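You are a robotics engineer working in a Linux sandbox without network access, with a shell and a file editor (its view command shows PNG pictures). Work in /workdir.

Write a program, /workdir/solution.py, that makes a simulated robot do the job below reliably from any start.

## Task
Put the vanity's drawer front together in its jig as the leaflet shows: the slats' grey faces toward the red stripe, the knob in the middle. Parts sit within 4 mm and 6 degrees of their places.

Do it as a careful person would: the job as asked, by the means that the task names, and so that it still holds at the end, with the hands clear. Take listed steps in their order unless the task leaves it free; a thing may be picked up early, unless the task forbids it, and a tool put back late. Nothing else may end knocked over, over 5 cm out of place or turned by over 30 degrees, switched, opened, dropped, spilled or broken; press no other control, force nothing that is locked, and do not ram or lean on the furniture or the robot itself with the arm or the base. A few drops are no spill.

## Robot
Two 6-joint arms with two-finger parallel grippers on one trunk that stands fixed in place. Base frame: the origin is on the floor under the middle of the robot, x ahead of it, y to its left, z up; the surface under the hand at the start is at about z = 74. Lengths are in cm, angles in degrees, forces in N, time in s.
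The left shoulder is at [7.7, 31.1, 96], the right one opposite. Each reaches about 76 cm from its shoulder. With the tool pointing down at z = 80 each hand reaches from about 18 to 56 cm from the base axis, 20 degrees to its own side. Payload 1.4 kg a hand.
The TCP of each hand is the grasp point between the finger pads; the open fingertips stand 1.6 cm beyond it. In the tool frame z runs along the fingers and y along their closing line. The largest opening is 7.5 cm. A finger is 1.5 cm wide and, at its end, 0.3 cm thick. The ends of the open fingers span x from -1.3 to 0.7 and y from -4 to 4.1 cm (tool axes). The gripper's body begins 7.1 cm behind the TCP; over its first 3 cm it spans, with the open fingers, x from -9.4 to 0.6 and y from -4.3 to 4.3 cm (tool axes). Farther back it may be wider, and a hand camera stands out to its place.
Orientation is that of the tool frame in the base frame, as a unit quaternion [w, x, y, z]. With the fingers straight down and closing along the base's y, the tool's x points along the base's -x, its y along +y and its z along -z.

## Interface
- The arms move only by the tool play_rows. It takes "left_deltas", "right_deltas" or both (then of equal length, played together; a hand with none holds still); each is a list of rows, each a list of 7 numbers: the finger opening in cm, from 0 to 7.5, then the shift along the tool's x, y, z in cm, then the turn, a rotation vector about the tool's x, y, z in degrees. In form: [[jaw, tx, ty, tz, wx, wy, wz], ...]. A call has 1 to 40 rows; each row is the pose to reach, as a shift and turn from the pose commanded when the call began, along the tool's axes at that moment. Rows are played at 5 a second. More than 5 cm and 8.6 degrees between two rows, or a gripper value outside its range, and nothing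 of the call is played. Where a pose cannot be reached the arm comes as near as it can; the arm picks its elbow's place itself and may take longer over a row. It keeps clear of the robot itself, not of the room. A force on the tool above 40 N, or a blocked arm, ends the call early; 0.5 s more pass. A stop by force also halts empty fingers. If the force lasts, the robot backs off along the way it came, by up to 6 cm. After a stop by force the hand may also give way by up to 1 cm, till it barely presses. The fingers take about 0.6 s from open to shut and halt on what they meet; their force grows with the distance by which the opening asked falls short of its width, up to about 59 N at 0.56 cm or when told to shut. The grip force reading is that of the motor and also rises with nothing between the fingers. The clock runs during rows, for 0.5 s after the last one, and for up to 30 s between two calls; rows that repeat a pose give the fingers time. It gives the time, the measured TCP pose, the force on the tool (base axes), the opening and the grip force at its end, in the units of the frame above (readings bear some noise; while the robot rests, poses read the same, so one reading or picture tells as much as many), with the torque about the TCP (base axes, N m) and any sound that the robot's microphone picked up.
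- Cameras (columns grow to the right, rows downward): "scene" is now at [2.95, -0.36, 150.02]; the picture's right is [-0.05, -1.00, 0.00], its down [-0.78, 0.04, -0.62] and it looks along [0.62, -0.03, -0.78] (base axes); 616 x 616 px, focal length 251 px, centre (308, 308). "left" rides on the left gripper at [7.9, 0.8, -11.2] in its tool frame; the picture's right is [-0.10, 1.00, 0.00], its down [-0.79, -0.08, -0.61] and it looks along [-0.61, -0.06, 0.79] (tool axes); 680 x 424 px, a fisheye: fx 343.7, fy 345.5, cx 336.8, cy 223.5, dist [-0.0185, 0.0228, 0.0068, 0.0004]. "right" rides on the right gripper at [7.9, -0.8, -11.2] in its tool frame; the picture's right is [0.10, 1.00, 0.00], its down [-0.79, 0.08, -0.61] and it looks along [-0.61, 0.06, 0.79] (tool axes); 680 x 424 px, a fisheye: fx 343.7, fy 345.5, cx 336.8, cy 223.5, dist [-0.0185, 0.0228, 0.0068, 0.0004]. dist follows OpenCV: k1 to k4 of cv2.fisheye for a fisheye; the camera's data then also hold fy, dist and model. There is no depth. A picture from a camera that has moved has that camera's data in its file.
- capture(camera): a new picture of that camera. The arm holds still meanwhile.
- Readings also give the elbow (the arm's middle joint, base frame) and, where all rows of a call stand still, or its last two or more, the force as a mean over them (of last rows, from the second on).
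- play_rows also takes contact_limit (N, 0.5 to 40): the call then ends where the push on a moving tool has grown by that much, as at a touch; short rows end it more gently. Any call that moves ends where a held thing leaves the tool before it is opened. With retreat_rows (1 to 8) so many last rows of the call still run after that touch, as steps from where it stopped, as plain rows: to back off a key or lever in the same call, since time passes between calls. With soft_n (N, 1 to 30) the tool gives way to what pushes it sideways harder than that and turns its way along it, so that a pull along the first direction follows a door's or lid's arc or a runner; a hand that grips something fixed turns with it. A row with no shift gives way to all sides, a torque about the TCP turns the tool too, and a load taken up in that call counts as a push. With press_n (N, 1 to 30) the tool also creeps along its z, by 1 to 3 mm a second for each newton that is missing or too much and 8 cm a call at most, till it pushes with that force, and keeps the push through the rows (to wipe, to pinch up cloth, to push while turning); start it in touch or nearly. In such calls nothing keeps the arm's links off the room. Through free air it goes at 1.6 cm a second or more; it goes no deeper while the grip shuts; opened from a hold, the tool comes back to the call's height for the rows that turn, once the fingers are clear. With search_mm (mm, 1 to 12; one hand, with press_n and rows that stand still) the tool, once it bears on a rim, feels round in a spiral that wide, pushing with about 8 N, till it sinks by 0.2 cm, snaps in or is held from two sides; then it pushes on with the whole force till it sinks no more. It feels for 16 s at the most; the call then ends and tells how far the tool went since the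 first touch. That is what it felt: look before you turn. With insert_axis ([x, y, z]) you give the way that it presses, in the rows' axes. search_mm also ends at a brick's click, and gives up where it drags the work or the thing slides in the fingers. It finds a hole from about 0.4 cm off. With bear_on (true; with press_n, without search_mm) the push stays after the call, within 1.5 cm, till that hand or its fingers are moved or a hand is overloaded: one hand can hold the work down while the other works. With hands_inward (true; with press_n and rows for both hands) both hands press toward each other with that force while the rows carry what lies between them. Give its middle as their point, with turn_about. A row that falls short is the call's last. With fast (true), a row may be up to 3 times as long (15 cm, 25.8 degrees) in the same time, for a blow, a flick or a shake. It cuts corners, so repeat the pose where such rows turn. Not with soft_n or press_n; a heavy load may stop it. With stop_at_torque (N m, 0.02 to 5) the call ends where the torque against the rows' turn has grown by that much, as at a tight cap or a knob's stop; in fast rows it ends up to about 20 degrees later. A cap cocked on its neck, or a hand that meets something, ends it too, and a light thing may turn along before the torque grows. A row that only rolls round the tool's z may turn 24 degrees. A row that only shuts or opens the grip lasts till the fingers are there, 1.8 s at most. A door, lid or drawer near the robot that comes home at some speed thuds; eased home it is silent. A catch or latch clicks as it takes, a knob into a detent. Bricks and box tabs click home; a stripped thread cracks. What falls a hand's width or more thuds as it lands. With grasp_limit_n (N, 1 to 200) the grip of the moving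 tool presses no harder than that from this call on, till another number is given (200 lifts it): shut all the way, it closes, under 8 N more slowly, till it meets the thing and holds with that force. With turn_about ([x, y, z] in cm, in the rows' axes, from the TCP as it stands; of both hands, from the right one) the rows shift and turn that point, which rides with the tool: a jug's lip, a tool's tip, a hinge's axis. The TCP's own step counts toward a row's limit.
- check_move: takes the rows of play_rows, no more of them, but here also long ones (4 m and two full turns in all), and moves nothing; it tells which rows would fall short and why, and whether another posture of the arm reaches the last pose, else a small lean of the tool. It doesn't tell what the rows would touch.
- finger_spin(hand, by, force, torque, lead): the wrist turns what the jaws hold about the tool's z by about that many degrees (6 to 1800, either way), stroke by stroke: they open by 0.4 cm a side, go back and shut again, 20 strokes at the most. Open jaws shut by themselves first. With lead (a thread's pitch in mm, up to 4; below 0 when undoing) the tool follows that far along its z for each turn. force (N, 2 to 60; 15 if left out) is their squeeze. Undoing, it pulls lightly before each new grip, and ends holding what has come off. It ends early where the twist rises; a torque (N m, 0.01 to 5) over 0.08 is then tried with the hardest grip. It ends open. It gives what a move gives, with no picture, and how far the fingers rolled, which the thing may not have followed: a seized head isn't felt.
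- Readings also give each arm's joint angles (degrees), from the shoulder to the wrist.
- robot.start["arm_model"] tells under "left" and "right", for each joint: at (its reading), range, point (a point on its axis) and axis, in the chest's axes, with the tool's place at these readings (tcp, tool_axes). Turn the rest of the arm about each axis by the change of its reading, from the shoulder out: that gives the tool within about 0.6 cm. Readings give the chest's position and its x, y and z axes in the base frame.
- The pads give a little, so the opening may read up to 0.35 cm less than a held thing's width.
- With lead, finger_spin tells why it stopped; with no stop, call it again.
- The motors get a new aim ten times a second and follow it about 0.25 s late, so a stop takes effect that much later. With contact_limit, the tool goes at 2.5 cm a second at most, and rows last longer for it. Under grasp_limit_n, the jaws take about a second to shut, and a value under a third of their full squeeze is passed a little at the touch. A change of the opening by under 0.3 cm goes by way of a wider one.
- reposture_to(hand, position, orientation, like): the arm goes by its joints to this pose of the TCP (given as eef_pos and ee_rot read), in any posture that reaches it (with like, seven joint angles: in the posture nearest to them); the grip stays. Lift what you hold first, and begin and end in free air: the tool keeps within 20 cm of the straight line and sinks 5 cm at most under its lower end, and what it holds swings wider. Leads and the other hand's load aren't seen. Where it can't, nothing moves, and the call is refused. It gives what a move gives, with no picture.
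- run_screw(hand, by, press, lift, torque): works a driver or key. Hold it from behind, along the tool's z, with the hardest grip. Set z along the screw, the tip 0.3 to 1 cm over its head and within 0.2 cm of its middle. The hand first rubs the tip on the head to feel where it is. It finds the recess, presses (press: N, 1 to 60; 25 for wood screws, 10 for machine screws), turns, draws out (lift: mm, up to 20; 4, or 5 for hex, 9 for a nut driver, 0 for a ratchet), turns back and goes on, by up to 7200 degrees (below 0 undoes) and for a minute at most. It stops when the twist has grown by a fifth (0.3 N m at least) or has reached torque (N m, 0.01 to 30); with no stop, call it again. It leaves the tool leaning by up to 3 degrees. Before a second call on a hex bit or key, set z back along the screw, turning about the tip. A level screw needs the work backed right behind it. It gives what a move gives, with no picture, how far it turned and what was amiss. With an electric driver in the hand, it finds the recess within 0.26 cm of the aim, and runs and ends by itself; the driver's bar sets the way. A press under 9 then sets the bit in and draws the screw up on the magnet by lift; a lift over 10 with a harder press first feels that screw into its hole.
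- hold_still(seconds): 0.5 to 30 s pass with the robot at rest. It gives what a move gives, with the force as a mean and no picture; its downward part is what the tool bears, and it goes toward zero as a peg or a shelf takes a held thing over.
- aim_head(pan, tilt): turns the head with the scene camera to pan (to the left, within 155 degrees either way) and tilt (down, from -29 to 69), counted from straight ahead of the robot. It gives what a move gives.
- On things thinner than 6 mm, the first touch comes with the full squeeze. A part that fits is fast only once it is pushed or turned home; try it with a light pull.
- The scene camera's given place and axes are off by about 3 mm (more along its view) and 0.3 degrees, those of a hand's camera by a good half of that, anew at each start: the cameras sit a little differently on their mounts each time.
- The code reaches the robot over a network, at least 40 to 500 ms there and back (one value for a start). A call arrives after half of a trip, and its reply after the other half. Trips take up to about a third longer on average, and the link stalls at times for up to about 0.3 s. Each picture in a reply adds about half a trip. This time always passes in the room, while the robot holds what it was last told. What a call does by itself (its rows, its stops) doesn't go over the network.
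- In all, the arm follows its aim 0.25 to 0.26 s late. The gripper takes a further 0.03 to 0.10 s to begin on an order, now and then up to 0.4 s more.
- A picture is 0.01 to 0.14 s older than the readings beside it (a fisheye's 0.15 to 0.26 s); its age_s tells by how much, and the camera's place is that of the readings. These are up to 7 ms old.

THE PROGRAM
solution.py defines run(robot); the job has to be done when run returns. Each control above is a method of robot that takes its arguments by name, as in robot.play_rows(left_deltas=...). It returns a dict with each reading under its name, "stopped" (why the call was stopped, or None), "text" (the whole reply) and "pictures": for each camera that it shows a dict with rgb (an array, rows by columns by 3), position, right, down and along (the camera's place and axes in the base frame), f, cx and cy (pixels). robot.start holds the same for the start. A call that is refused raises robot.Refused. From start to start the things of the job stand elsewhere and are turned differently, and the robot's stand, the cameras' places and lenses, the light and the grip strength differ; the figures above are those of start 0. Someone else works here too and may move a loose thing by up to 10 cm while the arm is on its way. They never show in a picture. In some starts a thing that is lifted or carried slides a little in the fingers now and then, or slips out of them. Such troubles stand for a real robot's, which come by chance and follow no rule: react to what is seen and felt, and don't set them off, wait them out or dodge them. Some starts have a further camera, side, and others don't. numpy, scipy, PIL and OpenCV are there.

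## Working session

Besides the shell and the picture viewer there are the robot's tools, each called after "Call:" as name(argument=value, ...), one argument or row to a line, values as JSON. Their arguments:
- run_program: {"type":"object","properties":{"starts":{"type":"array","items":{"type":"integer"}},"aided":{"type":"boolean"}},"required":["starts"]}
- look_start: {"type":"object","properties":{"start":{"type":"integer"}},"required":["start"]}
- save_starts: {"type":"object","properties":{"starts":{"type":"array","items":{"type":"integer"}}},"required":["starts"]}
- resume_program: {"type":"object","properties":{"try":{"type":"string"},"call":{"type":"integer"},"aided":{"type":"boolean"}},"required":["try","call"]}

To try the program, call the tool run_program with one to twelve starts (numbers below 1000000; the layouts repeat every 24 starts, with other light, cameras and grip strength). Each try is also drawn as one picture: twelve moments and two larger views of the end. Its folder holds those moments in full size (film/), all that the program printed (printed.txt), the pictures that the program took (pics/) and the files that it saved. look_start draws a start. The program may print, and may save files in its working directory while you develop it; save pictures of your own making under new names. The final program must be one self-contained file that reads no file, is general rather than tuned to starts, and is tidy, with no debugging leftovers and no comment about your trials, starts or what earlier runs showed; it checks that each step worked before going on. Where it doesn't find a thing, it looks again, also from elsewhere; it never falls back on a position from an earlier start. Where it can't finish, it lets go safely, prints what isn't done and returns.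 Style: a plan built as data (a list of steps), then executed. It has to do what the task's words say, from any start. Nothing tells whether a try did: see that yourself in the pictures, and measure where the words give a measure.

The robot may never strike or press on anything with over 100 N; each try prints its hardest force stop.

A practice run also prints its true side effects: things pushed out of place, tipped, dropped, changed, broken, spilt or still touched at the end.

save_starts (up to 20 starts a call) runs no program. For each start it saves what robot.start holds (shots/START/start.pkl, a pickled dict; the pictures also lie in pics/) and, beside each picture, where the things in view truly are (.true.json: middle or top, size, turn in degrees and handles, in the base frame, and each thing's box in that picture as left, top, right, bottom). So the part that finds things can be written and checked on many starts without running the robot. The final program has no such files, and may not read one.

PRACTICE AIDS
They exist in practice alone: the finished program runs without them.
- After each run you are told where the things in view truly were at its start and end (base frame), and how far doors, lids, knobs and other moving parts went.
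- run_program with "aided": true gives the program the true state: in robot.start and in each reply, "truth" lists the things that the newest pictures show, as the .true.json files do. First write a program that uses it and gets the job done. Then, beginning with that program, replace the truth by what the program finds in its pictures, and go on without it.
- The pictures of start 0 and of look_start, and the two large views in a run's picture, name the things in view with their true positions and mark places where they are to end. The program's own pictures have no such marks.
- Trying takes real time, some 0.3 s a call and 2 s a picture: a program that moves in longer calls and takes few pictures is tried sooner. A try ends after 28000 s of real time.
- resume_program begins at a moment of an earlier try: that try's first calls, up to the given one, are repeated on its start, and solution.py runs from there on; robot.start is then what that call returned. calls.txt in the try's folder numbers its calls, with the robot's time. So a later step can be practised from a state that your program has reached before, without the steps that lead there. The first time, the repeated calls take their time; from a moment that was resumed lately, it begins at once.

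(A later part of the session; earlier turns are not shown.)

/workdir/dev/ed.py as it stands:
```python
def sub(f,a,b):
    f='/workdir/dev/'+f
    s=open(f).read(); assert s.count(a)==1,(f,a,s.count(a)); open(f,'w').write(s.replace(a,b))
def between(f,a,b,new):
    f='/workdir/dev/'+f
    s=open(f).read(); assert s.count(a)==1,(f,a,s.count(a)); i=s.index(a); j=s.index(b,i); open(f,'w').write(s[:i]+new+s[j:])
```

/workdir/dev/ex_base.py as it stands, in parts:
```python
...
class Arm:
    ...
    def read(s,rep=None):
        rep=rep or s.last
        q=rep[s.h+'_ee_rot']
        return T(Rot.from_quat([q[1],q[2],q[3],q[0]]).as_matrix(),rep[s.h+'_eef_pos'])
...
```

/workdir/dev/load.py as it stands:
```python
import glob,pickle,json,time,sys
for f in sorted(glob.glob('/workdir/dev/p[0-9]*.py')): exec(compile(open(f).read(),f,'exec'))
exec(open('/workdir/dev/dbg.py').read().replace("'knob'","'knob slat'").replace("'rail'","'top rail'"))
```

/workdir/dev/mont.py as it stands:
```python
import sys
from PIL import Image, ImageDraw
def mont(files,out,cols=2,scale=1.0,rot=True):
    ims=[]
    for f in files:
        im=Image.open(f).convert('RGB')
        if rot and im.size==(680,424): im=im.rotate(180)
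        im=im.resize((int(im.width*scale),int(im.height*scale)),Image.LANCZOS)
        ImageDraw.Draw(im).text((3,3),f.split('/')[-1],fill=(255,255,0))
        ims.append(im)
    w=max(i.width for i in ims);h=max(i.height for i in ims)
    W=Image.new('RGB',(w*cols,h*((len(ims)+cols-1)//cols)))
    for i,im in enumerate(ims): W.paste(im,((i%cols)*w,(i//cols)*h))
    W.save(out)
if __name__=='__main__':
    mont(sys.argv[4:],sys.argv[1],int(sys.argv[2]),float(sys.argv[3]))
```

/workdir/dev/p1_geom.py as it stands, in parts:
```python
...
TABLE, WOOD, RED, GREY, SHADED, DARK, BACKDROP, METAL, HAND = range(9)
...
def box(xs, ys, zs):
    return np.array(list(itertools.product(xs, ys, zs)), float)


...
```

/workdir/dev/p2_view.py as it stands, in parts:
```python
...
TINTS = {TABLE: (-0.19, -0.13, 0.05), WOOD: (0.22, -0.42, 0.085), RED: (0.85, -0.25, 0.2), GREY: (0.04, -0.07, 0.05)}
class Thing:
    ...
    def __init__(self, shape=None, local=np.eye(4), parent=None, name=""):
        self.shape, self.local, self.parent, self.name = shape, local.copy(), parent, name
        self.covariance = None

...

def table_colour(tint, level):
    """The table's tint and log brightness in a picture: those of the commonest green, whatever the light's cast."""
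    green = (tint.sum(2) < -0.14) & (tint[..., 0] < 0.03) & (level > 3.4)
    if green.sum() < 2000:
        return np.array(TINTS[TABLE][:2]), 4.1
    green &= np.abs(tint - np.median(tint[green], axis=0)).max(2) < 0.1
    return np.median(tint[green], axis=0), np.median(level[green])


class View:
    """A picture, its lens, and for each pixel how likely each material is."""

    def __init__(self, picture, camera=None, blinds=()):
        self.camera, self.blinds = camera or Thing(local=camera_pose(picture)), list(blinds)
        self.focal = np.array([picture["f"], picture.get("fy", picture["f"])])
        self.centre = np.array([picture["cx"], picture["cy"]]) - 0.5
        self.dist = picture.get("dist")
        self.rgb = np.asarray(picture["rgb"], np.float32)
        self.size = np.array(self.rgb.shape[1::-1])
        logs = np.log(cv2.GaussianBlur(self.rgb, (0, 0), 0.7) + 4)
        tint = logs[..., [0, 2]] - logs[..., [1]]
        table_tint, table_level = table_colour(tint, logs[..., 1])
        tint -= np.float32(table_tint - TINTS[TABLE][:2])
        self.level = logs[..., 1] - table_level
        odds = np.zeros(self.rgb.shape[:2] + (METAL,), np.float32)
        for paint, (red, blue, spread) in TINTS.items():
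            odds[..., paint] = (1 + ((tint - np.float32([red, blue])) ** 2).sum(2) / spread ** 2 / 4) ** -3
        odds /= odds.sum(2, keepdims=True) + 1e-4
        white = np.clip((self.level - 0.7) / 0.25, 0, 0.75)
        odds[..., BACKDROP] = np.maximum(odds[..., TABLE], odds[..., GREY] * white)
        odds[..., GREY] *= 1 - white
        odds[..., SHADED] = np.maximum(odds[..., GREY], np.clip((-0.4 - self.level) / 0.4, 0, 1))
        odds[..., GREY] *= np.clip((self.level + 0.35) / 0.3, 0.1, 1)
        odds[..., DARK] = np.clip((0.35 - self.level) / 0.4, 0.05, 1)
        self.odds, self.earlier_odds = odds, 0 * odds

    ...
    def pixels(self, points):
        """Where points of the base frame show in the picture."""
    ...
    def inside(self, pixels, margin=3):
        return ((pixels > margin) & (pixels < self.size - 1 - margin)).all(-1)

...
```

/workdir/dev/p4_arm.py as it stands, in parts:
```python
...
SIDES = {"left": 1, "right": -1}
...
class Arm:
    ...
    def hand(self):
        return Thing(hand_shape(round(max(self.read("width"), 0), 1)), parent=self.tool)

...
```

```bash
cd /workdir; cat dev/p6_bench.py
```

```text
# ---------------------------------------------------------------- the bench

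# Spreads of a part's twist where it stands in a strip, in the jig's groove, or is not bound at all.
IN_SLOT = np.array([0.03, 0.4, 0.03, 0.5, 1.5, 0.5])
IN_GROOVE = np.array([0.04, 0.25, 0.15, 1.5, 1.5, 0.4])
ANYHOW = np.array([0.5, 0.5, 0.5, 5, 5, 5])
SEEN = 0.55  # the share of a thing's edges that a picture has to bear out
LOOK_X = (BODY_X + 14, 62.0)  # a hand looks down between these: clear of the robot's body and of the leaflet


class Bench:
    """What is known of the things on the table, and the ways of looking at them."""

    def __init__(self, robot):
        self.robot = robot
        self.arms = {side: Arm(robot, side) for side in SIDES}
        self.strips = {side: Thing(SHAPES["strip"], name="strip") for side in SIDES}
        self.rail = Thing(SHAPES["top rail"], name="top rail")
        self.jig, self.overview, self.loose, self.placed = None, None, [self.rail], {}

    def things(self):
        held = [arm.held for arm in self.arms.values() if arm.held]
        return [self.jig, *self.strips.values(), *self.loose, *self.placed.values(), *held]

    def other(self, arm):
        return next(each for each in self.arms.values() if each is not arm)

    def side_of(self, point):
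        return "left" if point[1] > self.jig.world[1, 3] else "right"

    def in_jig(self, part):
        return inv(self.jig.world) @ part.world

    def room(self, part, hold):
        """How far the hand stays from the table and from all other things as it takes this hold."""
        points = swept_by(part.world @ hold.hand, hold)
        over_table = points[:, 2].min() - TABLE_Z
        return over_table if over_table < -0.1 else min(
            over_table, *[thing.clearance(points) for thing in self.things() if thing is not part])

    def over_all(self, arm, *places):
        """Those of these poses that are low, raised till the hand and its part clear all that stands on the table."""
        lifts = [(place, CARRY_Z - arm.lowest(place)) for place in places]
        return [arm.within_reach(shifted(place, lift * UP)) for place, lift in lifts if lift > 0.5]

    def rise(self, arm, goal, settle=False):
        """Goes to the goal over all that stands on the table."""
        arm.go(*self.over_all(arm, arm.aimed(), goal), goal, settle=settle)

    def rest(self, *arms):
        """Takes these hands out of the way, each to its own side."""
        for arm in arms:
            goal = tool_pose((29, 42 * arm.sign, 99), 0, 20)
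            if np.linalg.norm(twist(inv(goal) @ arm.tool.world) / (7, 7, 7, 30, 30, 30)) > 1:
                self.rise(arm, goal)

    def view(self, camera, blinds=SIDES):
        """A new picture of the head's camera or of a hand's; what shows next to these hands is not judged."""
        picture = self.robot.capture(camera=camera)["pictures"][camera]
        return View(picture, self.arms[camera].camera if camera in self.arms else None,
                    [self.arms[side].hand() for side in blinds])

    def look(self, arms, anchor, free=None, views=None, wide=False):
        """Fits the hands' poses and the free things to their pictures; the fit counts if the anchor is borne out."""
        views = views or [self.view(arm.side) for arm in arms]
        free = {**{arm.tool: arm.doubt() for arm in arms}, **(free or {})}
        before = {thing: thing.local for thing in free}
        fitted = [thing for thing in self.things() if {self.jig, anchor, *free} & set(thing.lineage()[:2]) - {
            arm.camera for arm in arms}]
        wide = wide or max(np.linalg.norm(free[arm.tool][:3]) for arm in arms) > 0.5
        support = fit(views, self.things(), free, fitted, WIDE if wide else NARROW)
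        if support[anchor] > SEEN:
            for arm in arms:
                arm.learn()
        else:
            for thing, local in before.items():
                thing.local = local
        return support

    def locate(self, view):
        """Notes where the head's camera shows the jig, the strips and the top rail; tells if it shows them all."""
        def find(kind, count, avoid):
            found = [Thing(SHAPES[kind], place, name=kind)
                     for place, score in search_table(view, kind, count + 2, avoid) if score > 0.7]
            return [each for each in found if fit([view], [each], {each: ON_TABLE}, [each], (5, 3))[each] > 0.5][:count]

        self.jig = self.jig or next(iter(find("jig", 1, [])), None)
        if not self.jig:
            return False
        places = {self.strips[self.side_of(strip.world[:3, 3])]: strip.local
                  for strip in find("strip", 2, [self.jig.world])}
        places.update((self.rail, rail.local) for rail in find("top rail", 1, [self.jig.world]))
        for thing, place in places.items():
            thing.local = place
        return len(places) == 3

    def survey(self):
        """Finds the things on the table, turning the head if it has to."""
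        self.rest(*self.arms.values())
        for head in (None, (20, 55), (-20, 55), (0, 55)):
            if head:
                self.robot.aim_head(pan=head[0], tilt=head[1])
            self.overview = self.view("scene")
            if self.locate(self.overview):
                return
        raise Trouble("the jig, the two strips and the top rail were not all found")

    def calibrate(self, arm):
        """Looks at the jig from three sides tell how far the hand truly is from where its joints read."""
        self.rest(self.other(arm))
        good = 0
        for x, y, z, heading, pitch in ((-7.5, 5, 22, 0, 22), (-6, -5, 17, -10, 34), (-7, 14, 17, -35, 46),
                                        (-9, 0, 24, 0, 25), (-9, 8, 20, -15, 35)):
            vantage = self.jig.world @ tool_pose((x, y * arm.sign, z), heading * arm.sign, pitch)
            self.rise(arm, arm.within_reach(vantage), settle=True)
            view, before = self.view(arm.side), arm.tool.local
            if not good:
                eye, steps = arm.camera.world, np.arange(-9, 9.1, 1.0)
                turns = np.array([eye @ pose(turn=turn) @ inv(eye) for turn in box(steps, steps, steps[::2])])
                arm.tool.local = inv(turns[likeness(view, MARKS["jig"], turns @ self.jig.world).argmax()]) @ before
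            good += self.look([arm], self.jig, views=[view], wide=True)[self.jig] > SEEN
            arm.believe(arm.errors)
            if good == 3:
                arm.calibrated = True
                return
        raise Trouble(f"the {arm.side} hand's camera did not find the jig")

    def inspect(self, arm, thing, vantage):
        """Looks at a thing on the table from the front, following it if it has been moved; returns the view or None."""
        self.rest(self.other(arm))
        for y in (0, -2, 2):
            before = thing.local
            front = before if before[0, 0] > 0 else before @ ABOUT_FACE
            self.rise(arm, arm.within_reach(front @ shifted(vantage, (0, y, 0)), -front[:3, 0]))
            view = self.view(arm.side)
            best_fit([view], self.things(), thing, [(before, ON_TABLE / 2, NARROW, 2), (before, ON_TABLE, WIDE, 0),
                                                    (search_near(view, thing), ON_TABLE, WIDE, 0)])
            if self.look([arm], thing, {thing: ON_TABLE / 2}, [view])[thing] < SEEN:
                thing.local = before
            elif np.linalg.norm((thing.local - before)[:3, 3]) < 4:
                return view
        return None

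    def inspect_strip(self, arm):
        """Lists the parts in the strip on this arm's side."""
        strip = self.strips[arm.side]
        view = self.inspect(arm, strip, tool_pose((-7, 0, 19), 0, 28))
        if not view:
            raise Trouble(f"the {arm.side} strip was not found where it had been")
        parts = search_strip(view, strip)
        self.loose = [part for part in self.loose if part.parent is not strip] + parts
        support = self.look([arm], strip, {strip: ON_TABLE / 2, **dict.fromkeys(parts, IN_SLOT)}, [view])
        self.loose = [part for part in self.loose if part not in parts or support[part] > 0.5]
        return [part for part in parts if part in self.loose]

    def look_down(self, arm, spot, heading):
        """A view of a spot on the table that stays true when the hand moves on."""
        front, arm.opening = pose((np.clip(spot[0], *LOOK_X), spot[1], TABLE_Z), (0, 0, heading)), FULLY_OPEN
        self.rest(self.other(arm))
        self.rise(arm, arm.within_reach(front @ tool_pose((-6, 0, 19), 0, 5), -front[:3, 0]), settle=True)
        view = self.view(arm.side)
        self.look([arm], self.jig, views=[view])
        view.camera, view.blinds = view.camera.fixed(), [blind.fixed() for blind in view.blinds]
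        return view

    def fit_fallen(self, views, part, places):
        """Tells if the views bear out a part near one of these places: lying flat, unless something props it up."""
        things, skin = self.things() + [part], part.shape.skin(300)[0]
        best_fit(views, things, part, [(place, ANYHOW, WIDE, 0) for place in places])
        guesses = [(*flat, WIDE, 5) for place in [part.local, *places] for flat in laid_flat(part.shape, place)]
        on_knob = part.name == "knob slat" and apply(part.world, skin)[:, 2].min() < TABLE_Z + 0.6
        if on_knob or min(thing.clearance(apply(part.world, skin)) for thing in self.things()) < 0.5:
            guesses.append((part.local, ANYHOW / 2, NARROW, 0))
        best_fit(views, things, part, guesses)
        flips = [(flip, ANYHOW / 8, NARROW, -150 * sum(bare(view, apply(flip, skin)) for view in views))
                 for flip in part.local @ HALF_TURNS]
        return best_fit(views, things, part, flips) > SEEN and evidence(views, things, part) > 5

    def find_fallen(self, part, near):
        """Seeks a fallen part: roughly by what is new to the head's camera, then from two sides with a hand's."""
        self.rest(*self.arms.values())
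        head, things = self.view("scene"), self.things()
        head.earlier_odds, head.blinds = self.overview.odds, [blind.fixed() for blind in head.blinds]
        spots = [place[:3, 3] for place in search_fallen([head], things, part.shape, near, 40, 8)
                 if abs(place[1, 3]) < TABLE_Y]
        for spot, radius in [(spot, 6) for spot in spots[:3]] + [(near + (3, 0, 0), 13)]:
            arm = self.arms[self.side_of(spot)]
            views = [self.look_down(arm, spot, heading) for heading in (35, -35)]
            places = search_fallen(views + [head], things, part.shape, spot, radius, 0.5)
            if places and self.fit_fallen(views, part, places[:6]):
                return True
        return False
```

```bash
cd /workdir; cat dev/p7_job.py
```

```text
# ---------------------------------------------------------------- the job

DEPTH = RAIL_TOP - GROOVE_FLOOR  # of the rails' grooves
SEAT = GROOVE_FLOOR + HEIGHT / 2  # the height of a stile's or slat's middle in the jig
CAP = GROOVE_FLOOR + HEIGHT - DEPTH + RAIL_HEIGHT / 2  # and of the top rail's
TRIES = 10


def place_of(step):
    """Where the part belongs, in the jig's axes."""
    return pose((0, step.y, CAP if step.part == "top rail" else SEAT))


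def home_of(step):
    """Where the part is let go: at its place, a plain slat leaning on its inner foot toward the middle."""
    if step.part != "slat":
        return place_of(step)
    foot = pose((0, -np.sign(step.y) * SLAT_WIDTH / 2, -HEIGHT / 2))
    return place_of(step) @ foot @ pose(turn=(7 * np.sign(step.y), 0, 0)) @ inv(foot)


def above(step):
    """Where the part begins to go in."""
    return shifted(home_of(step), (1.2 + (HEIGHT if step.part == "knob slat" else DEPTH)) * UP)


class Job(Bench):
    """The ways of picking, placing and checking the parts, and of mending what goes wrong."""

    def __init__(self, robot):
        super().__init__(robot)
        self.origin = None  # where the held part was picked up, till it changes hands
        self.fell_at = None  # about where a lost part came down
        self.setbacks = 0  # troubles since the held part was gripped

    def holder(self):
        return next((arm for arm in self.arms.values() if arm.held), None)

    def holds_for(self, arm, step):
        return proper_holds(arm, step.part, self.jig.world @ above(step))

    # ------------------------------------------------------------ picking

    def ranked_holds(self, arm, part, step, least_room):
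        """The proper holds within reach; those that leave more room come first."""
        rooms = [(min(self.room(part, hold), 0.8), hold) for hold in self.holds_for(arm, step)
                 if arm.reaches(part.world @ hold.hand, shifted(part.world @ hold.hand, 4 * UP))]
        return [hold for room, hold in sorted(rooms, key=lambda pair: -pair[0]) if room > least_room]

    def pick_from_strip(self, step):
        """Takes the nearest part of the step's kind from its hand's strip, else from the other or the table."""
        own = self.arms[step.hand]
        for arm in (own, self.other(own)):
            parts = [part for part in self.inspect_strip(arm) if part.name == step.part]
            for part in sorted(parts, key=lambda part: np.linalg.norm((self.in_jig(part) - place_of(step))[:2, 3])):
                for hold in self.ranked_holds(arm, part, step, -1):
                    arm.opening = hold.width + hold.spare
                    arm.go(part.world @ shifted(hold.hand, (-3.5, 0, 8.5 - hold.hand[2, 3])), settle=True)
                    free = {part.parent: ON_TABLE * 0.3, part: IN_SLOT * (1, 0.3, 1, 1, 1, 1)}
                    return self.lift(arm, part, hold, free)
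        if not self.pick_fallen(step, self.strips[step.hand].world[:3, 3]):
            raise Trouble(f"no {step.part} was found, in the strips or on the table")

    def pick_rail(self, step):
        spot, vantage = self.rail.world[:3, 3], tool_pose((-5, 0, 13), 0, 15)
        if self.rail in self.loose and self.inspect(self.arms[self.side_of(spot)], self.rail, vantage):
            self.pick_up(step, self.rail, ON_TABLE * 0.2)
        elif not self.pick_fallen(step, spot if self.fell_at is None else self.fell_at):
            raise Trouble("the top rail was not found")

    def pick_fallen(self, step, near):
        """Seeks the step's part on the table and takes it, unless it has fallen into its place; tells if found."""
        self.loose = [part for part in self.loose if part.parent or part.name != step.part]
        part = Thing(SHAPES[step.part], name=step.part)
        if not self.find_fallen(part, near):
            return False
        self.fell_at = part.world[:3, 3]
        if any(np.abs(twist(inv(place_of(step)) @ self.in_jig(part) @ turn) / (0.3, 1, 0.4, 9, 6, 6)).max() < 1
               for turn in GRIPS[step.part].turns):
            self.placed[step], self.fell_at = Thing(part.shape, place_of(step), self.jig, part.name), None
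        else:
            self.loose.append(part)
            self.pick_up(step, part, ANYHOW * 0.4)
        return True

    def ways_to_take(self, step, part):
        """Arms and holds for a part on the table: proper ones, rough ones that leave room for those, the rest."""
        arms = sorted(self.arms.values(), key=lambda arm: -arm.sign * part.world[1, 3])
        yield from ((arm, hold) for arm in arms for hold in self.ranked_holds(arm, part, step, -0.1))
        holds = [hold for hold in rough_holds(part.shape)
                 if (part.world @ hold.hand)[2, 2] < -0.6 and self.room(part, hold) > -0.1]
        slacks = [(arm.slack(part.world @ [hold.hand, drawn_back(hold.hand, 5)]).min(), (arm, hold))
                  for hold in holds for arm in arms]
        rough = [way for slack, way in sorted(slacks, key=lambda pair: pair[0] < 1.6) if slack > 1]
        yield from ((arm, hold) for arm, hold in rough[:40]
                    if leaves_room(hold, self.holds_for(self.other(arm), step)[::3]))
        yield from rough

    def pick_up(self, step, part, spread):
        for arm, hold in self.ways_to_take(step, part):
            hand = part.world @ hold.hand
            near = arm.within_reach(drawn_back(hand, 7), hand[:3, 2])
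            if arm.reaches(near, *self.over_all(arm, near, hand)):
                self.rest(self.other(arm))
                arm.opening = hold.width + hold.spare
                self.rise(arm, near, settle=True)
                return self.lift(arm, part, hold, {part: spread})
        self.drag_clear(part)
        raise Trouble(f"no hand could get at the {part.name}")

    def drag_clear(self, part):
        """Drags a lying part into the open, with the tips of the closed fingers on its middle."""
        def openness(way):
            rooms = [min(thing.clearance(skin + share * way) for thing in self.things() if thing is not part)
                     for share in (0.2, 0.5, 1)]
            return np.minimum(rooms, 3).sum() - 0.2 * abs(middle[0] + way[0] - self.jig.world[0, 3] + 12)

        middle, skin = part.world[:3, 3], apply(part.world, part.shape.skin(300)[0])
        way = max((rot((0, 0, heading)) @ (5, 0, 0) for heading in range(0, 360, 20)), key=openness)
        top = middle + UP * (9 - part.shape.cast(9 * part.world[2, :3], -part.world[2:3, :3])[0][0])
        arms = sorted(self.arms.values(), key=lambda arm: -arm.sign * middle[1])
        for pitch, heading, arm in itertools.product((10, 25, 40), sorted(range(-120, 121, 20), key=abs), arms):
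            hand = drawn_back(tool_pose(top, heading, pitch), 1.6)
            path = [shifted(hand, by) for by in (3 * UP, -UP, way - UP, way + 3 * UP)]
            if arm.reaches(*path) and self.room(part, Hold(inv(part.world) @ hand, 0, 0, None)) > 0.2:
                self.rest(self.other(arm))
                arm.opening = 0
                self.rise(arm, path[0], settle=True)
                return arm.ease(*path[1:], speed=0.5)

    def take(self, arm, part, hold, free, away):
        """From near a part: looks, comes in from this direction, looks again and closes the fingers on it."""
        def at(distance):
            return shifted(part.world @ hold.hand, distance * away)

        def support(wide):
            return self.look([arm], part, free, [self.view(arm.side, [arm.side])], wide)[part]

        undisturbed = self.fell_at is None and not self.holder()
        if support(part.parent not in self.strips.values()) < SEEN and undisturbed:
            raise Trouble(f"the {part.name} is no longer where it was seen")
        arm.go(at(3.8), at(0.7 if hold.turn is None else 0), speed=1.5, settle=True)
        support(False)
        if hold.turn is None:
            arm.ease(at(-0.3))
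        elif np.linalg.norm((at(0) - arm.tool.world)[:3, 3]) > 0.25:
            arm.go(at(0), speed=1.0, settle=True)
        arm.grip(0)
        if abs(arm.read("width") - hold.width + 0.1) > 0.4:
            raise Trouble(f"the fingers closed to {arm.read('width')} cm, not on the {part.name}")
        part.attach(arm.tool)
        part.local[1, 3] -= (part.local @ hold.hand)[1, 3]
        part.attach(arm.camera)
        if hold.turn is not None:
            part.local, hold = part.local @ hold.turn, hold._replace(hand=inv(hold.turn) @ hold.hand)
        arm.held, arm.hold, self.setbacks = part, hold, 0

    def lift(self, arm, part, hold, free):
        self.take(arm, part, hold, free, -(part.world @ hold.hand)[:3, 2] if hold.turn is None else UP)
        self.loose.remove(part)
        self.origin, self.fell_at = part.world, None
        arm.ease(shifted(arm.tool.world, 3 * UP), speed=0.6)

    def has_swung(self, arm, watcher):
        """Tells if a hand's camera shows that a held part has swung about the fingertips, or is the other way up."""
        part, before, tips = arm.held, arm.held.local, inv(arm.camera.local) @ pose((0, 0, 1.2))
        starts = [tips @ pose(turn=(0, swing, 0)) @ inv(tips) @ before for swing in range(-75, 76, 15)]
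        guesses = [(start, ANYHOW, WIDE, 10 * (start is before)) for start in [before, before @ END_OVER_END, *starts]]
        support = best_fit([self.view(watcher.side, [watcher.side])], self.things(), part, guesses)
        if support > SEEN and np.linalg.norm(rotvec(inv(before) @ part.local)) > 10:
            return True
        part.local = before
        return False

    def hand_over(self, step):
        """Passes a roughly held part to the other hand: for a proper hold, or for one that leaves room for that."""
        giver = self.holder()
        taker, part = self.other(giver), giver.held
        self.rest(taker)
        wanted = self.holds_for(giver, step)[::3]
        halfway = (hold for hold in rough_holds(part.shape)[:200] if leaves_room(hold, wanted))
        hold, place = meeting(giver, taker, itertools.chain(self.holds_for(taker, step), halfway))
        self.rise(giver, giver.hand_for(place), settle=True)
        if self.has_swung(giver, giver):
            return
        taker.opening = hold.width + hold.spare
        hand = part.world @ hold.hand
        taker.go(taker.within_reach(drawn_back(hand, 16), hand[:3, 2]), drawn_back(hand, 7), settle=True)
        try:
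            if self.has_swung(giver, taker):
                return
            self.take(taker, part, hold, {part: ANYHOW}, -hand[:3, 2])
            giver.held = self.origin = None
        finally:
            empty = taker if giver.held else giver
            empty.grip(empty.read("width") + SPARE)
            empty.go(empty.within_reach(drawn_back(empty.aimed(), PARTING), empty.aimed()[:3, 2]), speed=1.5)
            self.rest(empty)

    # ------------------------------------------------------------ placing

    def hand_for(self, arm, place):
        """The hand's pose that brings the held part to this place in the jig's axes."""
        return arm.hand_for(self.jig.world @ place)

    def refit_held(self, arm, views, scale=1.0):
        """Measures the held part: it sits nearly as before, unless the views clearly say that it has slid."""
        part, before, grip = arm.held, arm.held.local, GRIPS[arm.held.name]
        guesses = [(before, np.multiply(grip.play, scale), NARROW, 4)]
        guesses += [(before @ pose(share * grip.slide[2] * UP), grip.slide, WIDE, 0)
                    for share in (0, -0.6, 0.6, -1.3, 1.3)]
        if best_fit(views, self.things(), part, guesses, before) < 0.45:
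            part.local = before
            raise Trouble(f"the held {part.name} could not be measured")

    def watch_held(self, arm, scale=1.0):
        """Measures the held part against the jig with the cameras of both hands."""
        views = [self.view(side) for side in SIDES]
        if self.look(self.arms.values(), self.jig, views=views)[self.jig] < SEEN:
            raise Trouble("the jig could not be made out")
        self.refit_held(arm, views, scale)

    def approach(self, arm, step, vantage=(-11, 16, 25, -55, 40)):
        """Carries the part to just before its place, and brings the other hand's camera to watch."""
        watcher, (x, y, z, heading, pitch) = self.other(arm), vantage
        self.rest(watcher)
        goal = self.hand_for(arm, shifted(above(step), (-2.5, 0, 1.5)))
        if (arm.aimed()[:3, :3].T @ goal[:3, :3]).trace() < 0:
            self.rise(arm, arm.within_reach(tool_pose((*arm.aimed()[:2, 3], CARRY_Z + HEIGHT), 0, 20)))
        self.rise(arm, goal, settle=True)
        post = self.jig.world @ tool_pose((x, step.y + y * watcher.sign, z), heading * watcher.sign, pitch)
        watcher.opening = FULLY_OPEN
        self.rise(watcher, watcher.within_reach(post), settle=True)
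        self.watch_held(arm)
        if step.part != "knob slat":
            arm.centre_camera()

    def line_up(self, arm, place, hemmed_in):
        """Moves and measures till the held part is seen to be at this place."""
        for _ in range(4):
            if hemmed_in:
                arm.ease(self.hand_for(arm, place), speed=0.5)
            else:
                arm.go(self.hand_for(arm, place), speed=1.5, settle=True)
            self.watch_held(arm, 0.6)
            error = twist(inv(place) @ self.in_jig(arm.held))
            if np.abs(error / (0.25, 0.2, 0.4, 1.2, 1.2, 1.2)).max() < (1.5 if hemmed_in else 1):
                return
        raise Trouble(f"the {arm.held.name} could not be lined up")

    def enter(self, arm, place, depth, across, hemmed_in=False):
        """Brings the held part over its place and feels it in past the rim, which it meets this far above the place."""
        def at(height, aside=0):
            return self.hand_for(arm, shifted(place, (depth + height) * UP + np.multiply(aside, across)))

        sway = 0.12 * self.jig.world[:3, :3] @ across
        for asides in ((0,), (0, -0.25, 0.25), (0, -0.45, 0.45)):
            self.line_up(arm, shifted(place, (depth + 0.7) * UP), hemmed_in)
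            for aside in asides:
                arm.ease(at(0.4, aside), at(-1.1, aside), speed=0.2, sway=sway)
                for push in (1.4, 2.0, None):
                    sunk = place[2, 3] + depth - self.in_jig(arm.held)[2, 3]
                    if sunk > 0.65:
                        return
                    if push and (push < 2 or sunk > 0.2):
                        arm.ease(at(-push, aside), sway=1.6 * sway, wag=2.5, linger=12)
                arm.ease(at(0.7, aside), speed=0.5)
        raise Trouble(f"the {arm.held.name} did not go in")

    def seat(self, arm, home, push=0.5):
        """Presses the held part home; returns how far above that it is felt to stand."""
        arm.ease(self.hand_for(arm, shifted(home, -push * UP)), linger=2)
        if self.in_jig(arm.held)[2, 3] - home[2, 3] > 0.4:
            arm.ease(self.hand_for(arm, shifted(home, -(push + 0.5) * UP)), sway=(0.15, 0.1, 0), wag=2, linger=12)
        return self.in_jig(arm.held)[2, 3] - home[2, 3]

    def release(self, arm, step, gap):
        part, arm.held = arm.held, None
        part.parent, part.local = self.jig, place_of(step)
        self.placed[step] = part
        arm.grip(arm.hold.width + gap)

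    def put_stile(self, arm, step):
        self.approach(arm, step)
        self.enter(arm, home_of(step), DEPTH, (1, 0.4, 0))
        self.seat(arm, home_of(step))
        self.release(arm, step, 1.5)
        arm.ease(drawn_back(arm.tool.world, 3.5), speed=0.8)

    def put_slat(self, arm, step):
        """The slat leans, to give a finger room while its foot is slid up to its neighbour; let go, it stands up."""
        home, outward = home_of(step), np.sign(step.y)
        beside = shifted(home, (0, -0.5 * outward, 0))
        self.approach(arm, step)
        self.enter(arm, beside, DEPTH, (1, 0, 0))
        lift = (0.2 + max(self.seat(arm, beside), -0.2)) * UP
        arm.ease(*[self.hand_for(arm, shifted(home, lift + (0, y * outward, 0))) for y in (-0.3, 0.45)])
        arm.ease(self.hand_for(arm, shifted(home, (0, 0.15 * outward, -0.3))), linger=2)
        self.release(arm, step, 0.5)
        arm.ease(shifted(arm.tool.world, 3.2 * (self.jig.world @ home)[:3, 2]), speed=0.6)

    def put_knob_slat(self, arm, step):
        """The slat is held by its knob and slides down between its neighbours."""
        home = home_of(step)
        self.approach(arm, step)
        self.enter(arm, home, HEIGHT, (0, 1, 0))
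        self.enter(arm, home, DEPTH, (1, 0, 0), hemmed_in=True)
        self.seat(arm, home)
        self.release(arm, step, 1.5)
        arm.ease(drawn_back(arm.tool.world, 3.5), speed=0.8)

    def put_rail(self, arm, step):
        self.approach(arm, step, (-12, 6, 20, -10, 36))
        self.enter(arm, home_of(step), DEPTH, (1.3, 0.4, 0))
        self.seat(arm, home_of(step), 0.8)
        self.release(arm, step, 2.0)
        arm.ease(shifted(arm.tool.world, 4 * UP), speed=0.8)

    # ------------------------------------------------------------ checking and mending

    def measure(self, arm, step):
        """Looks at the jig from the front: all its parts must be there. Returns the offset of this step's part."""
        part, hemmed_in = self.placed[step], step.part == "knob slat"
        spread = IN_GROOVE * (1, 0.1, 1, 0.1, 1, 1) if hemmed_in else IN_GROOVE
        arm.opening = FULLY_OPEN
        self.rest(self.other(arm))
        for x, z, pitch in ((-9, 22, 28), (-12, 19, 38), (-6, 24, 16)):
            self.rise(arm, arm.within_reach(self.jig.world @ tool_pose((x, step.y / 2, z), 0, pitch)))
            part.local, view = place_of(step), self.view(arm.side)
            support = self.look([arm], self.jig, {part: spread}, [view])
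            missing = [each for each in self.placed.values() if covered(view, self.things(), each) < 0.8]
            if not missing and support[self.jig] > SEEN and (hemmed_in or support[part] > SEEN):
                return twist(inv(place_of(step)) @ part.local)
        if missing == [part]:
            self.fell_at = self.placed.pop(step).world[:3, 3]
        raise Trouble(f"the {(missing or [part])[-1].name} is not seen in its place")

    def nudge(self, arm, step):
        """Pushes a slat up to its outer neighbour with the tips of the closed fingers."""
        outward, edge = np.sign(step.y), self.placed[step].local[1, 3]
        hand = pose(turn=(12 * outward, 0, 0)) @ tool_pose((0, 0, 0), 0, 54)
        start, end = (self.jig.world @ shifted(hand, (-0.8, y, SEAT - 0.7))
                      for y in (edge - 2.4 * outward, step.y - 1.65 * outward))
        arm.opening = 0
        self.rise(arm, shifted(start, (-3.5, 0, 2)), settle=True)
        arm.go(start, speed=1.2, settle=True)
        arm.ease(end, linger=3)
        arm.ease(start, shifted(start, (-3.5, 0, 2)), speed=0.6)

    def check(self, step):
        """Makes sure that all that is in the jig sits where it belongs."""
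        arm = self.arms[step.hand]
        offset = self.measure(arm, step)
        for _ in range(2):
            if step.part == "slat" and -offset[1] * np.sign(step.y) > 0.13:
                self.nudge(arm, step)
                offset = self.measure(arm, step)
        if np.linalg.norm(offset[:3]) > 0.38 or np.linalg.norm(offset[3:]) > 5:
            raise Trouble(f"the {step.part} sits {np.linalg.norm(offset[:3]):.1f} cm off its place")
        self.placed[step].local = place_of(step)

    def back_off(self, arm):
        """After a trouble: the hand notes if it has lost its part, lets go of what it should not hold, and rises."""
        if arm.held:
            arm.grip(0)
            if arm.read("width") < 0.6 * arm.hold.width:
                self.fell_at, arm.held = arm.held.world[:3, 3], None
        elif arm.opening < 1:
            arm.grip(arm.read("width") + 1.5)
        for lifted in self.over_all(arm, arm.aimed()):
            arm.ease(lifted, speed=0.8)

    def put_back(self, arm):
        """Sets the held part down where it was taken from, or else in front of the jig."""
        if self.origin is None:
            hand = self.jig.world @ tool_pose((-13, 0, 0), -arm.sign * GRIPS[arm.held.name].heading, 24)
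            hand = shifted(hand, (TABLE_Z - arm.lowest(hand)) * UP)
        else:
            hand = arm.hand_for(self.origin)
        self.rise(arm, arm.within_reach(shifted(hand, 3 * UP)), settle=True)
        arm.ease(arm.within_reach(shifted(hand, -0.5 * UP)), sway=0.25 * arm.held.world[:3, 0], linger=6)
        self.fell_at, arm.held = arm.held.world[:3, 3], None
        arm.grip(arm.hold.width + 1.5)
        self.back_off(arm)

    def recover(self, step):
        """Gets ready for another try. A part that has swung needs a new hold; one that keeps failing is set down."""
        for arm in self.arms.values():
            self.back_off(arm)
        arm, self.setbacks = self.holder(), self.setbacks + 1
        if arm and self.setbacks > 2:
            self.put_back(arm)
        elif arm and self.has_swung(arm, arm):
            arm.hold = arm.hold._replace(turn=None)
        elif not arm and step not in self.placed and self.fell_at is None:
            self.rest(*self.arms.values())
            self.locate(self.view("scene"))

    # ------------------------------------------------------------ the steps

    def attempt(self, step):
        """Carries a step on from wherever it stands."""
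        for arm in self.arms.values():
            if not arm.calibrated:
                self.calibrate(arm)
                self.inspect_strip(arm)
        if step not in self.placed and not self.holder():
            if self.fell_at is None or not self.pick_fallen(step, self.fell_at):
                step.pick(self, step)
        for _ in range(5):
            if self.holder() and self.holder().hold.turn is None:
                self.hand_over(step)
        if self.holder():
            if self.holder().hold.turn is None:
                raise Trouble(f"no proper hold on the {step.part} was reached")
            step.put(self, self.holder(), step)
        self.check(step)

    def do(self, step):
        """Carries a step out, with a recovery and another try after each trouble."""
        for number in range(TRIES):
            try:
                if number:
                    self.recover(step)
                return self.attempt(step)
            except Trouble as trouble:
                print(f"Try {number + 1} with the {step.part}: {trouble}")
        raise Trouble(f"the {step.part} is not in its place after {TRIES} tries")

    def clear_hands(self):
        for arm in sorted(self.arms.values(), key=lambda arm: arm.held is not None):
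            try:
                self.back_off(arm)
                if arm.held:
                    self.put_back(arm)
                self.rest(arm)
            except Trouble as trouble:
                print(f"The {arm.side} hand did not get clear: {trouble}")


# The leaflet's order; y is the part's place along the jig.
Step = namedtuple("Step", "part hand y pick put")
PLAN = [
    Step("stile", "left", 10.01, Job.pick_from_strip, Job.put_stile),
    Step("stile", "right", -10.01, Job.pick_from_strip, Job.put_stile),
    Step("slat", "right", -6.5, Job.pick_from_strip, Job.put_slat),
    Step("slat", "left", 6.5, Job.pick_from_strip, Job.put_slat),
    Step("slat", "left", 3.27, Job.pick_from_strip, Job.put_slat),
    Step("slat", "right", -3.27, Job.pick_from_strip, Job.put_slat),
    Step("knob slat", "left", 0.0, Job.pick_from_strip, Job.put_knob_slat),
    Step("top rail", "right", 0.0, Job.pick_rail, Job.put_rail),
]


def run(robot):
    job, left = Job(robot), list(PLAN)
    try:
        job.survey()
        while left:
            job.do(left[0])
            left.pop(0)
    except Trouble as trouble:
        print(f"Stopped: {trouble}. Not done:", ", ".join(step.part for step in left))
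    job.clear_hands()
```

```bash
cd /workdir; cat > dev/t_tint3.py <<'E'
exec(open('dev/load.py').read())
from PIL import Image
np.set_printoptions(precision=2,suppress=True,linewidth=200)
for f in sorted(glob.glob('runs/036_start1117/pics/*left.png')):
    rgb=np.array(Image.open(f).convert('RGB'))
    logs = np.log(cv2.GaussianBlur(np.float32(rgb), (0, 0), 0.7) + 4); tint = logs[..., [0, 2]] - logs[..., [1]]
    t,l=table_colour(tint,logs[...,1]); 
    if abs(t[0]+.34)>.03 or abs(t[1]+.06)>.03: print(f[-14:],t,round(l,2))
f='runs/036_start1117/pics/236_left.png'
rgb=np.array(Image.open(f).convert('RGB'))
logs = np.log(cv2.GaussianBlur(np.float32(rgb), (0, 0), 0.7) + 4); tint = logs[..., [0, 2]] - logs[..., [1]]
t,l=table_colour(tint,logs[...,1])
g=(np.abs(tint-t).max(2)<.1)&(logs[...,1]>3.4)
H=np.histogram2d(tint[...,1].ravel(),tint[...,0].ravel(),bins=100,range=((-.6,.4),(-.6,.4)))[0]
H=cv2.resize((np.log1p(H)/np.log1p(H.max())*255).astype(np.uint8),(424,424),interpolation=cv2.INTER_NEAREST)
o=rgb.copy(); o[g]=(255,0,255)
Image.fromarray(np.hstack([rgb[::-1,::-1],o[::-1,::-1],np.dstack([H]*3)])).save('v/a.png')
E
python3 dev/t_tint3.py; ls runs/036_start1117/pics/236*; cat runs/036_start1117/pics/236_left.json
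```

```text
s/204_left.png [-0.31 -0.06] 4.56
s/215_left.png [-0.31 -0.05] 4.28
s/219_left.png [-0.14 -0.04] 3.93
s/224_left.png [-0.29 -0.05] 4.24
s/228_left.png [-0.3  -0.05] 4.29
s/231_left.png [-0.2  -0.02] 3.7
s/236_left.png [-0.12 -0.05] 3.94
s/240_left.png [-0.19 -0.02] 3.68
s/248_left.png [-0.19 -0.02] 3.58
s/252_left.png [-0.12 -0.04] 3.93
runs/036_start1117/pics/236_left.json
runs/036_start1117/pics/236_left.png
{"position": [31.21, -5.61, 86.75], "right": [0.0138, 0.9998, -0.0153], "down": [-0.0495, 0.016, 0.9987], "along": [0.9987, -0.0131, 0.0498], "f": 343.7, "cx": 336.8, "cy": 223.5, "fy": 345.5, "dist": [-0.0185, 0.0228, 0.0068, 0.0004], "model": "fisheye", "age_s": 0.247}
```

View /workdir/v/a.png

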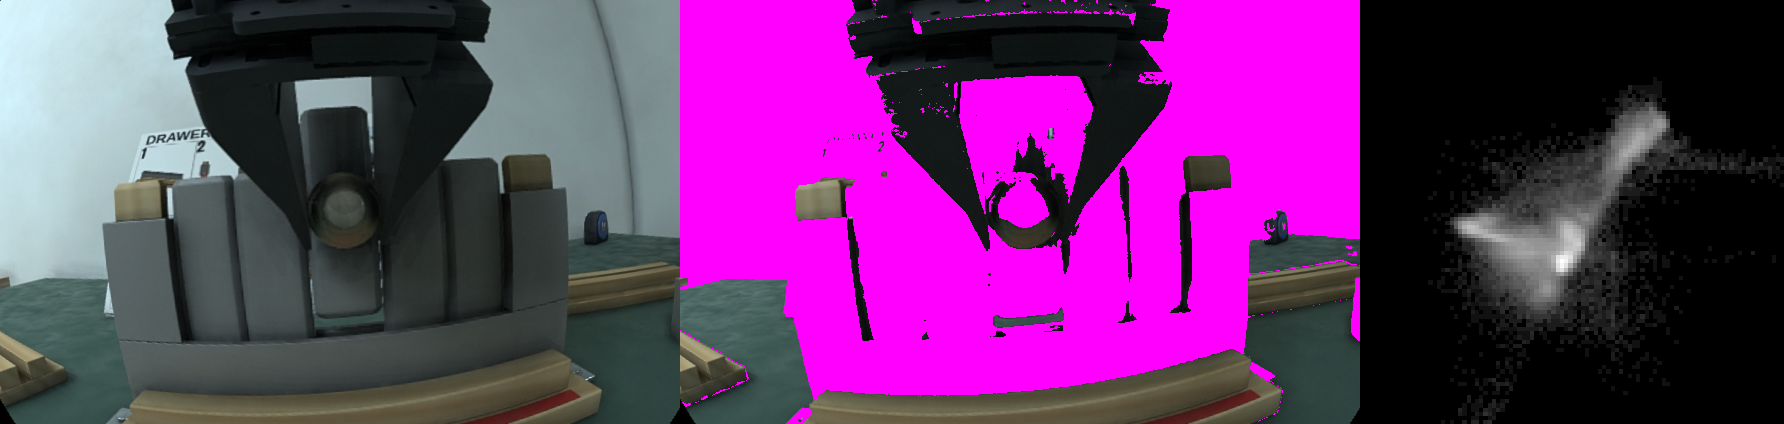

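```bash
cd /workdir; cat > dev/t_tint4.py <<'E'
exec(open('dev/load.py').read())
import os
np.set_printoptions(precision=2,suppress=True,linewidth=200)
R={c:[] for c in ('scene','left','right')}
ks=sorted(int(k) for k in os.listdir('shots'))
for k in ks:
    s=pickle.load(open(f'shots/{k}/start.pkl','rb'))
    for c in R:
        v=View(s['pictures'][c])
        logs = np.log(cv2.GaussianBlur(v.rgb, (0, 0), 0.7) + 4); tint = logs[..., [0, 2]] - logs[..., [1]]
        t,l=table_colour(tint,logs[...,1])
        P=box(np.arange(25,65,.7),np.arange(-55,55,.7),[74]); px=v.pixels(P); ok=v.inside(px,0)
        col,row=px[ok].round().astype(int).T
        g=tint[row,col]; lv=logs[row,col,1]; m=lv>3.4
        tg=np.median(g[m],0); share=(np.abs(g-t).max(1)<.1).mean()
        green = (tint.sum(2) < -0.14) & (tint[..., 0] < 0.03) & (logs[...,1] > 3.4)
        R[c].append((k,*t,l,*tg,share,(np.abs(tint[green]-t).max(1)<.1).mean()))
for c,r in R.items():
    r=np.array(r); print(c,len(r)); print(' min',r.min(0),'\n max',r.max(0)); 
    d=np.abs(r[:,1:3]-r[:,4:6]).max(1); print(' worst diff',r[np.argsort(-d)[:3]]); print(' least share',r[np.argsort(r[:,7])[:3]])
E
python3 dev/t_tint4.py; python3 dev/mont.py a 3 0.7 shots/1117/pics/000_left.png runs/036_start1117/pics/$(ls runs/036_start1117/pics | grep left.png | sed -n 2p) shots/1117/pics/000_scene.png;  ls runs/036_start1117/pics | head -12
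```

```text
scene 144
 min [ 0.   -0.3  -0.24  4.01 -0.29 -0.24  0.61  0.93] 
 max [1118.     -0.05    0.      4.6    -0.05    0.      0.8     1.  ]
 worst diff [[1081.     -0.19   -0.1     4.27   -0.18   -0.08    0.66    0.98]
 [1010.     -0.05   -0.2     4.15   -0.05   -0.19    0.7     1.  ]
 [1013.     -0.21   -0.11    4.38   -0.21   -0.1     0.69    0.98]]
 least share [[1020.     -0.22   -0.19    4.33   -0.22   -0.19    0.79    0.93]
 [1045.     -0.19   -0.22    4.4    -0.19   -0.22    0.79    0.94]
 [1048.     -0.23   -0.17    4.25   -0.23   -0.17    0.79    0.95]]
left 144
 min [ 0.   -0.35 -0.33  4.05 -0.34 -0.34  0.6   0.87] 
 max [1118.     -0.07   -0.06    4.75   -0.06   -0.06    0.78    0.99]
 worst diff [[1081.     -0.2    -0.07    4.57   -0.18   -0.07    0.67    0.98]
 [1004.     -0.25   -0.09    4.66   -0.23   -0.09    0.65    0.98]
 [1080.     -0.18   -0.14    4.68   -0.16   -0.14    0.6     0.98]]
 least share [[1117.     -0.35   -0.07    4.54   -0.34   -0.07    0.64    0.87]
 [1006.     -0.24   -0.17    4.7    -0.23   -0.17    0.67    0.95]
 [1012.     -0.26   -0.11    4.64   -0.24   -0.1     0.63    0.96]]
right 144
 min [ 0.   -0.27 -0.25  3.93 -0.25 -0.23  0.51  0.86] 
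 max [1118.     -0.07   -0.05    4.78   -0.07   -0.04    0.75    1.  ]
 worst diff [[1040.     -0.2    -0.13    4.39   -0.13   -0.13    0.51    0.99]
 [1081.     -0.19   -0.15    4.25   -0.19   -0.09    0.59    0.99]
 [1004.     -0.16   -0.16    4.19   -0.16   -0.11    0.67    0.99]]
 least share [[1068.     -0.27   -0.16    4.12   -0.25   -0.14    0.6     0.86]
 [1048.     -0.23   -0.17    4.18   -0.22   -0.17    0.66    0.94]
 [  12.     -0.16   -0.21    4.24   -0.15   -0.2     0.61    0.97]]
000_left.json
000_left.png
000_right.json
000_right.png
000_scene.json
000_scene.png
002_scene.json
002_scene.png
005_left.json
005_left.png
007_left.json
007_left.pngTraceback (most recent call last):
    format = EXTENSION[ext]
             ~~~~~~~~~^^^^^
KeyError: ''

The above exception was the direct cause of the following exception:

Traceback (most recent call last):
  File "/workdir/dev/mont.py", line 16, in <module>
    mont(sys.argv[4:],sys.argv[1],int(sys.argv[2]),float(sys.argv[3]))
    ~~~~^^^^^^^^^^^^^^^^^^^^^^^^^^^^^^^^^^^^^^^^^^^^^^^^^^^^^^^^^^^^^^
  File "/workdir/dev/mont.py", line 14, in mont
    W.save(out)
    ~~~~~~^^^^^
ValueError: unknown file extension: 
```

View /workdir/v/a.png

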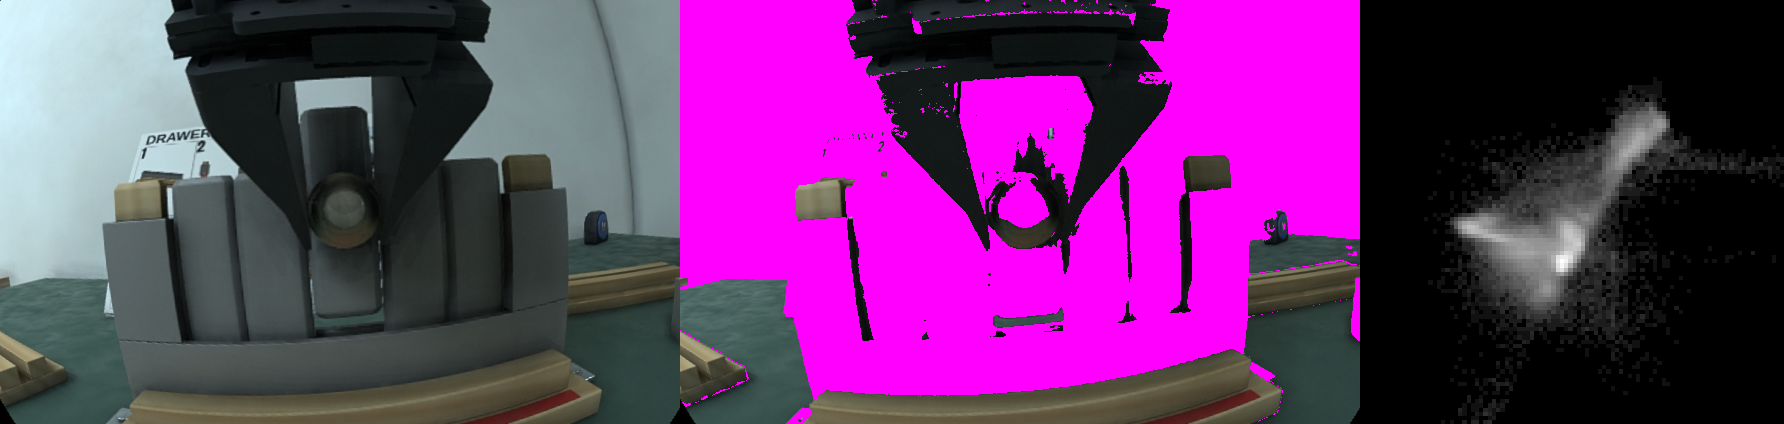

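```bash
cd /workdir; cp dev/p2_view.py /tmp/p2_old.py; python3 - <<'E'
exec(open('dev/ed.py').read())
between('p2_view.py','def table_colour(','class View:','''def table_colour(tint, level, usual):
    """The table's tint and log brightness in a picture: of the green near the usual tint, or else the commonest."""
    green = (tint.sum(2) < -0.14) & (tint[..., 0] < 0.03) & (level > 3.4)
    if usual is None:
        usual = np.median(tint[green], axis=0) if green.any() else np.array(TINTS[TABLE][:2])
    green &= np.abs(tint - usual).max(2) < 0.1
    return (np.median(tint[green], axis=0), np.median(level[green])) if green.sum() > 2000 else (usual, 4.3)


''')
sub('p2_view.py','def __init__(self, picture, camera=None, blinds=()):','def __init__(self, picture, camera=None, blinds=(), table_tint=None):')
sub('p2_view.py','''        table_tint, table_level = table_colour(tint, logs[..., 1])
        tint -= np.float32(table_tint - TINTS[TABLE][:2])
''','''        self.table_tint, table_level = table_colour(tint, logs[..., 1], table_tint)
        tint -= np.float32(self.table_tint - TINTS[TABLE][:2])
''')
sub('p6_bench.py','''        self.jig, self.overview, self.loose, self.placed = None, None, [self.rail], {}
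''','''        self.jig, self.overview, self.loose, self.placed = None, None, [self.rail], {}
        # Each camera has its own colour cast, and shows mostly table at the start.
        self.table_tints = {camera: View(robot.start["pictures"][camera]).table_tint for camera in ("scene", *SIDES)}
''')
sub('p6_bench.py','''                    [self.arms[side].hand() for side in blinds])''','''                    [self.arms[side].hand() for side in blinds], self.table_tints[camera])''')
E
cat > dev/t_tint2.py <<'E'
exec(open('dev/load.py').read())
from PIL import Image
np.set_printoptions(precision=2,suppress=True,linewidth=200)
def tl(f):
    logs = np.log(cv2.GaussianBlur(np.float32(np.array(Image.open(f).convert('RGB'))), (0, 0), 0.7) + 4)
    return logs[..., [0, 2]] - logs[..., [1]], logs[...,1]
for d in sorted(glob.glob(sys.argv[1])):
  line=d[-12:]
  for cam in ('left','right','scene'):
    fs=sorted(glob.glob(f'{d}/pics/*{cam}.png'))
    if not fs: continue
    ref=table_colour(*tl(fs[0]),None)[0]
    n=[];o=[];cnt=[]
    for f in fs:
        t,l=tl(f); n.append(np.r_[table_colour(t,l,ref)]); o.append(np.r_[table_colour(t,l,None)])
        cnt.append(((np.abs(t-ref).max(2)<.1)&(l>3.4)).sum())
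    n=np.array(n);o=np.array(o)
    line+=f' | {cam} {len(fs)} ref {ref} dev {np.abs(n[:,:2]-ref).max():.2f} lev {n[:,2].min():.2f}-{n[:,2].max():.2f} vs before {np.abs(o-n).max(0)} mincount {min(cnt)}'
  print(line,flush=True)
E
(python3 dev/t_tint2.py 'runs/036_*'; python3 dev/t_tint2.py 'runs/028_start15*') > /tmp/a.txt & python3 dev/t_tint2.py 'runs/035_*' > /tmp/b.txt; wait; cat /tmp/a.txt /tmp/b.txt
```

```text
36_start1017 | left 39 ref [-0.25 -0.06] dev 0.03 lev 4.11-4.54 vs before [0. 0. 0.] mincount 22936 | right 38 ref [-0.24 -0.08] dev 0.02 lev 4.02-4.43 vs before [0.   0.   0.02] mincount 58877 | scene 2 ref [-0.28 -0.04] dev 0.00 lev 4.27-4.27 vs before [0. 0. 0.] mincount 64382
36_start1034 | left 39 ref [-0.28 -0.07] dev 0.03 lev 4.08-4.56 vs before [0.   0.   0.01] mincount 22006 | right 39 ref [-0.22 -0.09] dev 0.03 lev 4.04-4.41 vs before [0.   0.   0.02] mincount 61269 | scene 2 ref [-0.24 -0.08] dev 0.00 lev 4.22-4.28 vs before [0. 0. 0.] mincount 74930
36_start1087 | left 41 ref [-0.27 -0.1 ] dev 0.03 lev 4.22-4.60 vs before [0.01 0.   0.08] mincount 27618 | right 41 ref [-0.2  -0.14] dev 0.03 lev 3.94-4.42 vs before [0.01 0.02 0.14] mincount 56897 | scene 2 ref [-0.23 -0.13] dev 0.00 lev 4.20-4.27 vs before [0. 0. 0.] mincount 50265
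36_start1117 | left 54 ref [-0.35 -0.07] dev 0.04 lev 4.25-4.67 vs before [0.2  0.04 0.85] mincount 25480 | right 50 ref [-0.16 -0.16] dev 0.04 lev 4.06-4.51 vs before [0.   0.   0.02] mincount 32283 | scene 3 ref [-0.19 -0.18] dev 0.00 lev 4.22-4.25 vs before [0. 0. 0.] mincount 76660
028_start154
028_start155
028_start156
028_start157
028_start158
028_start159
35_start1010
35_start1021
35_start1033
35_start1048
35_start1068
35_start1071
35_start1097
35_start1117
35_start1118
035_start156
```

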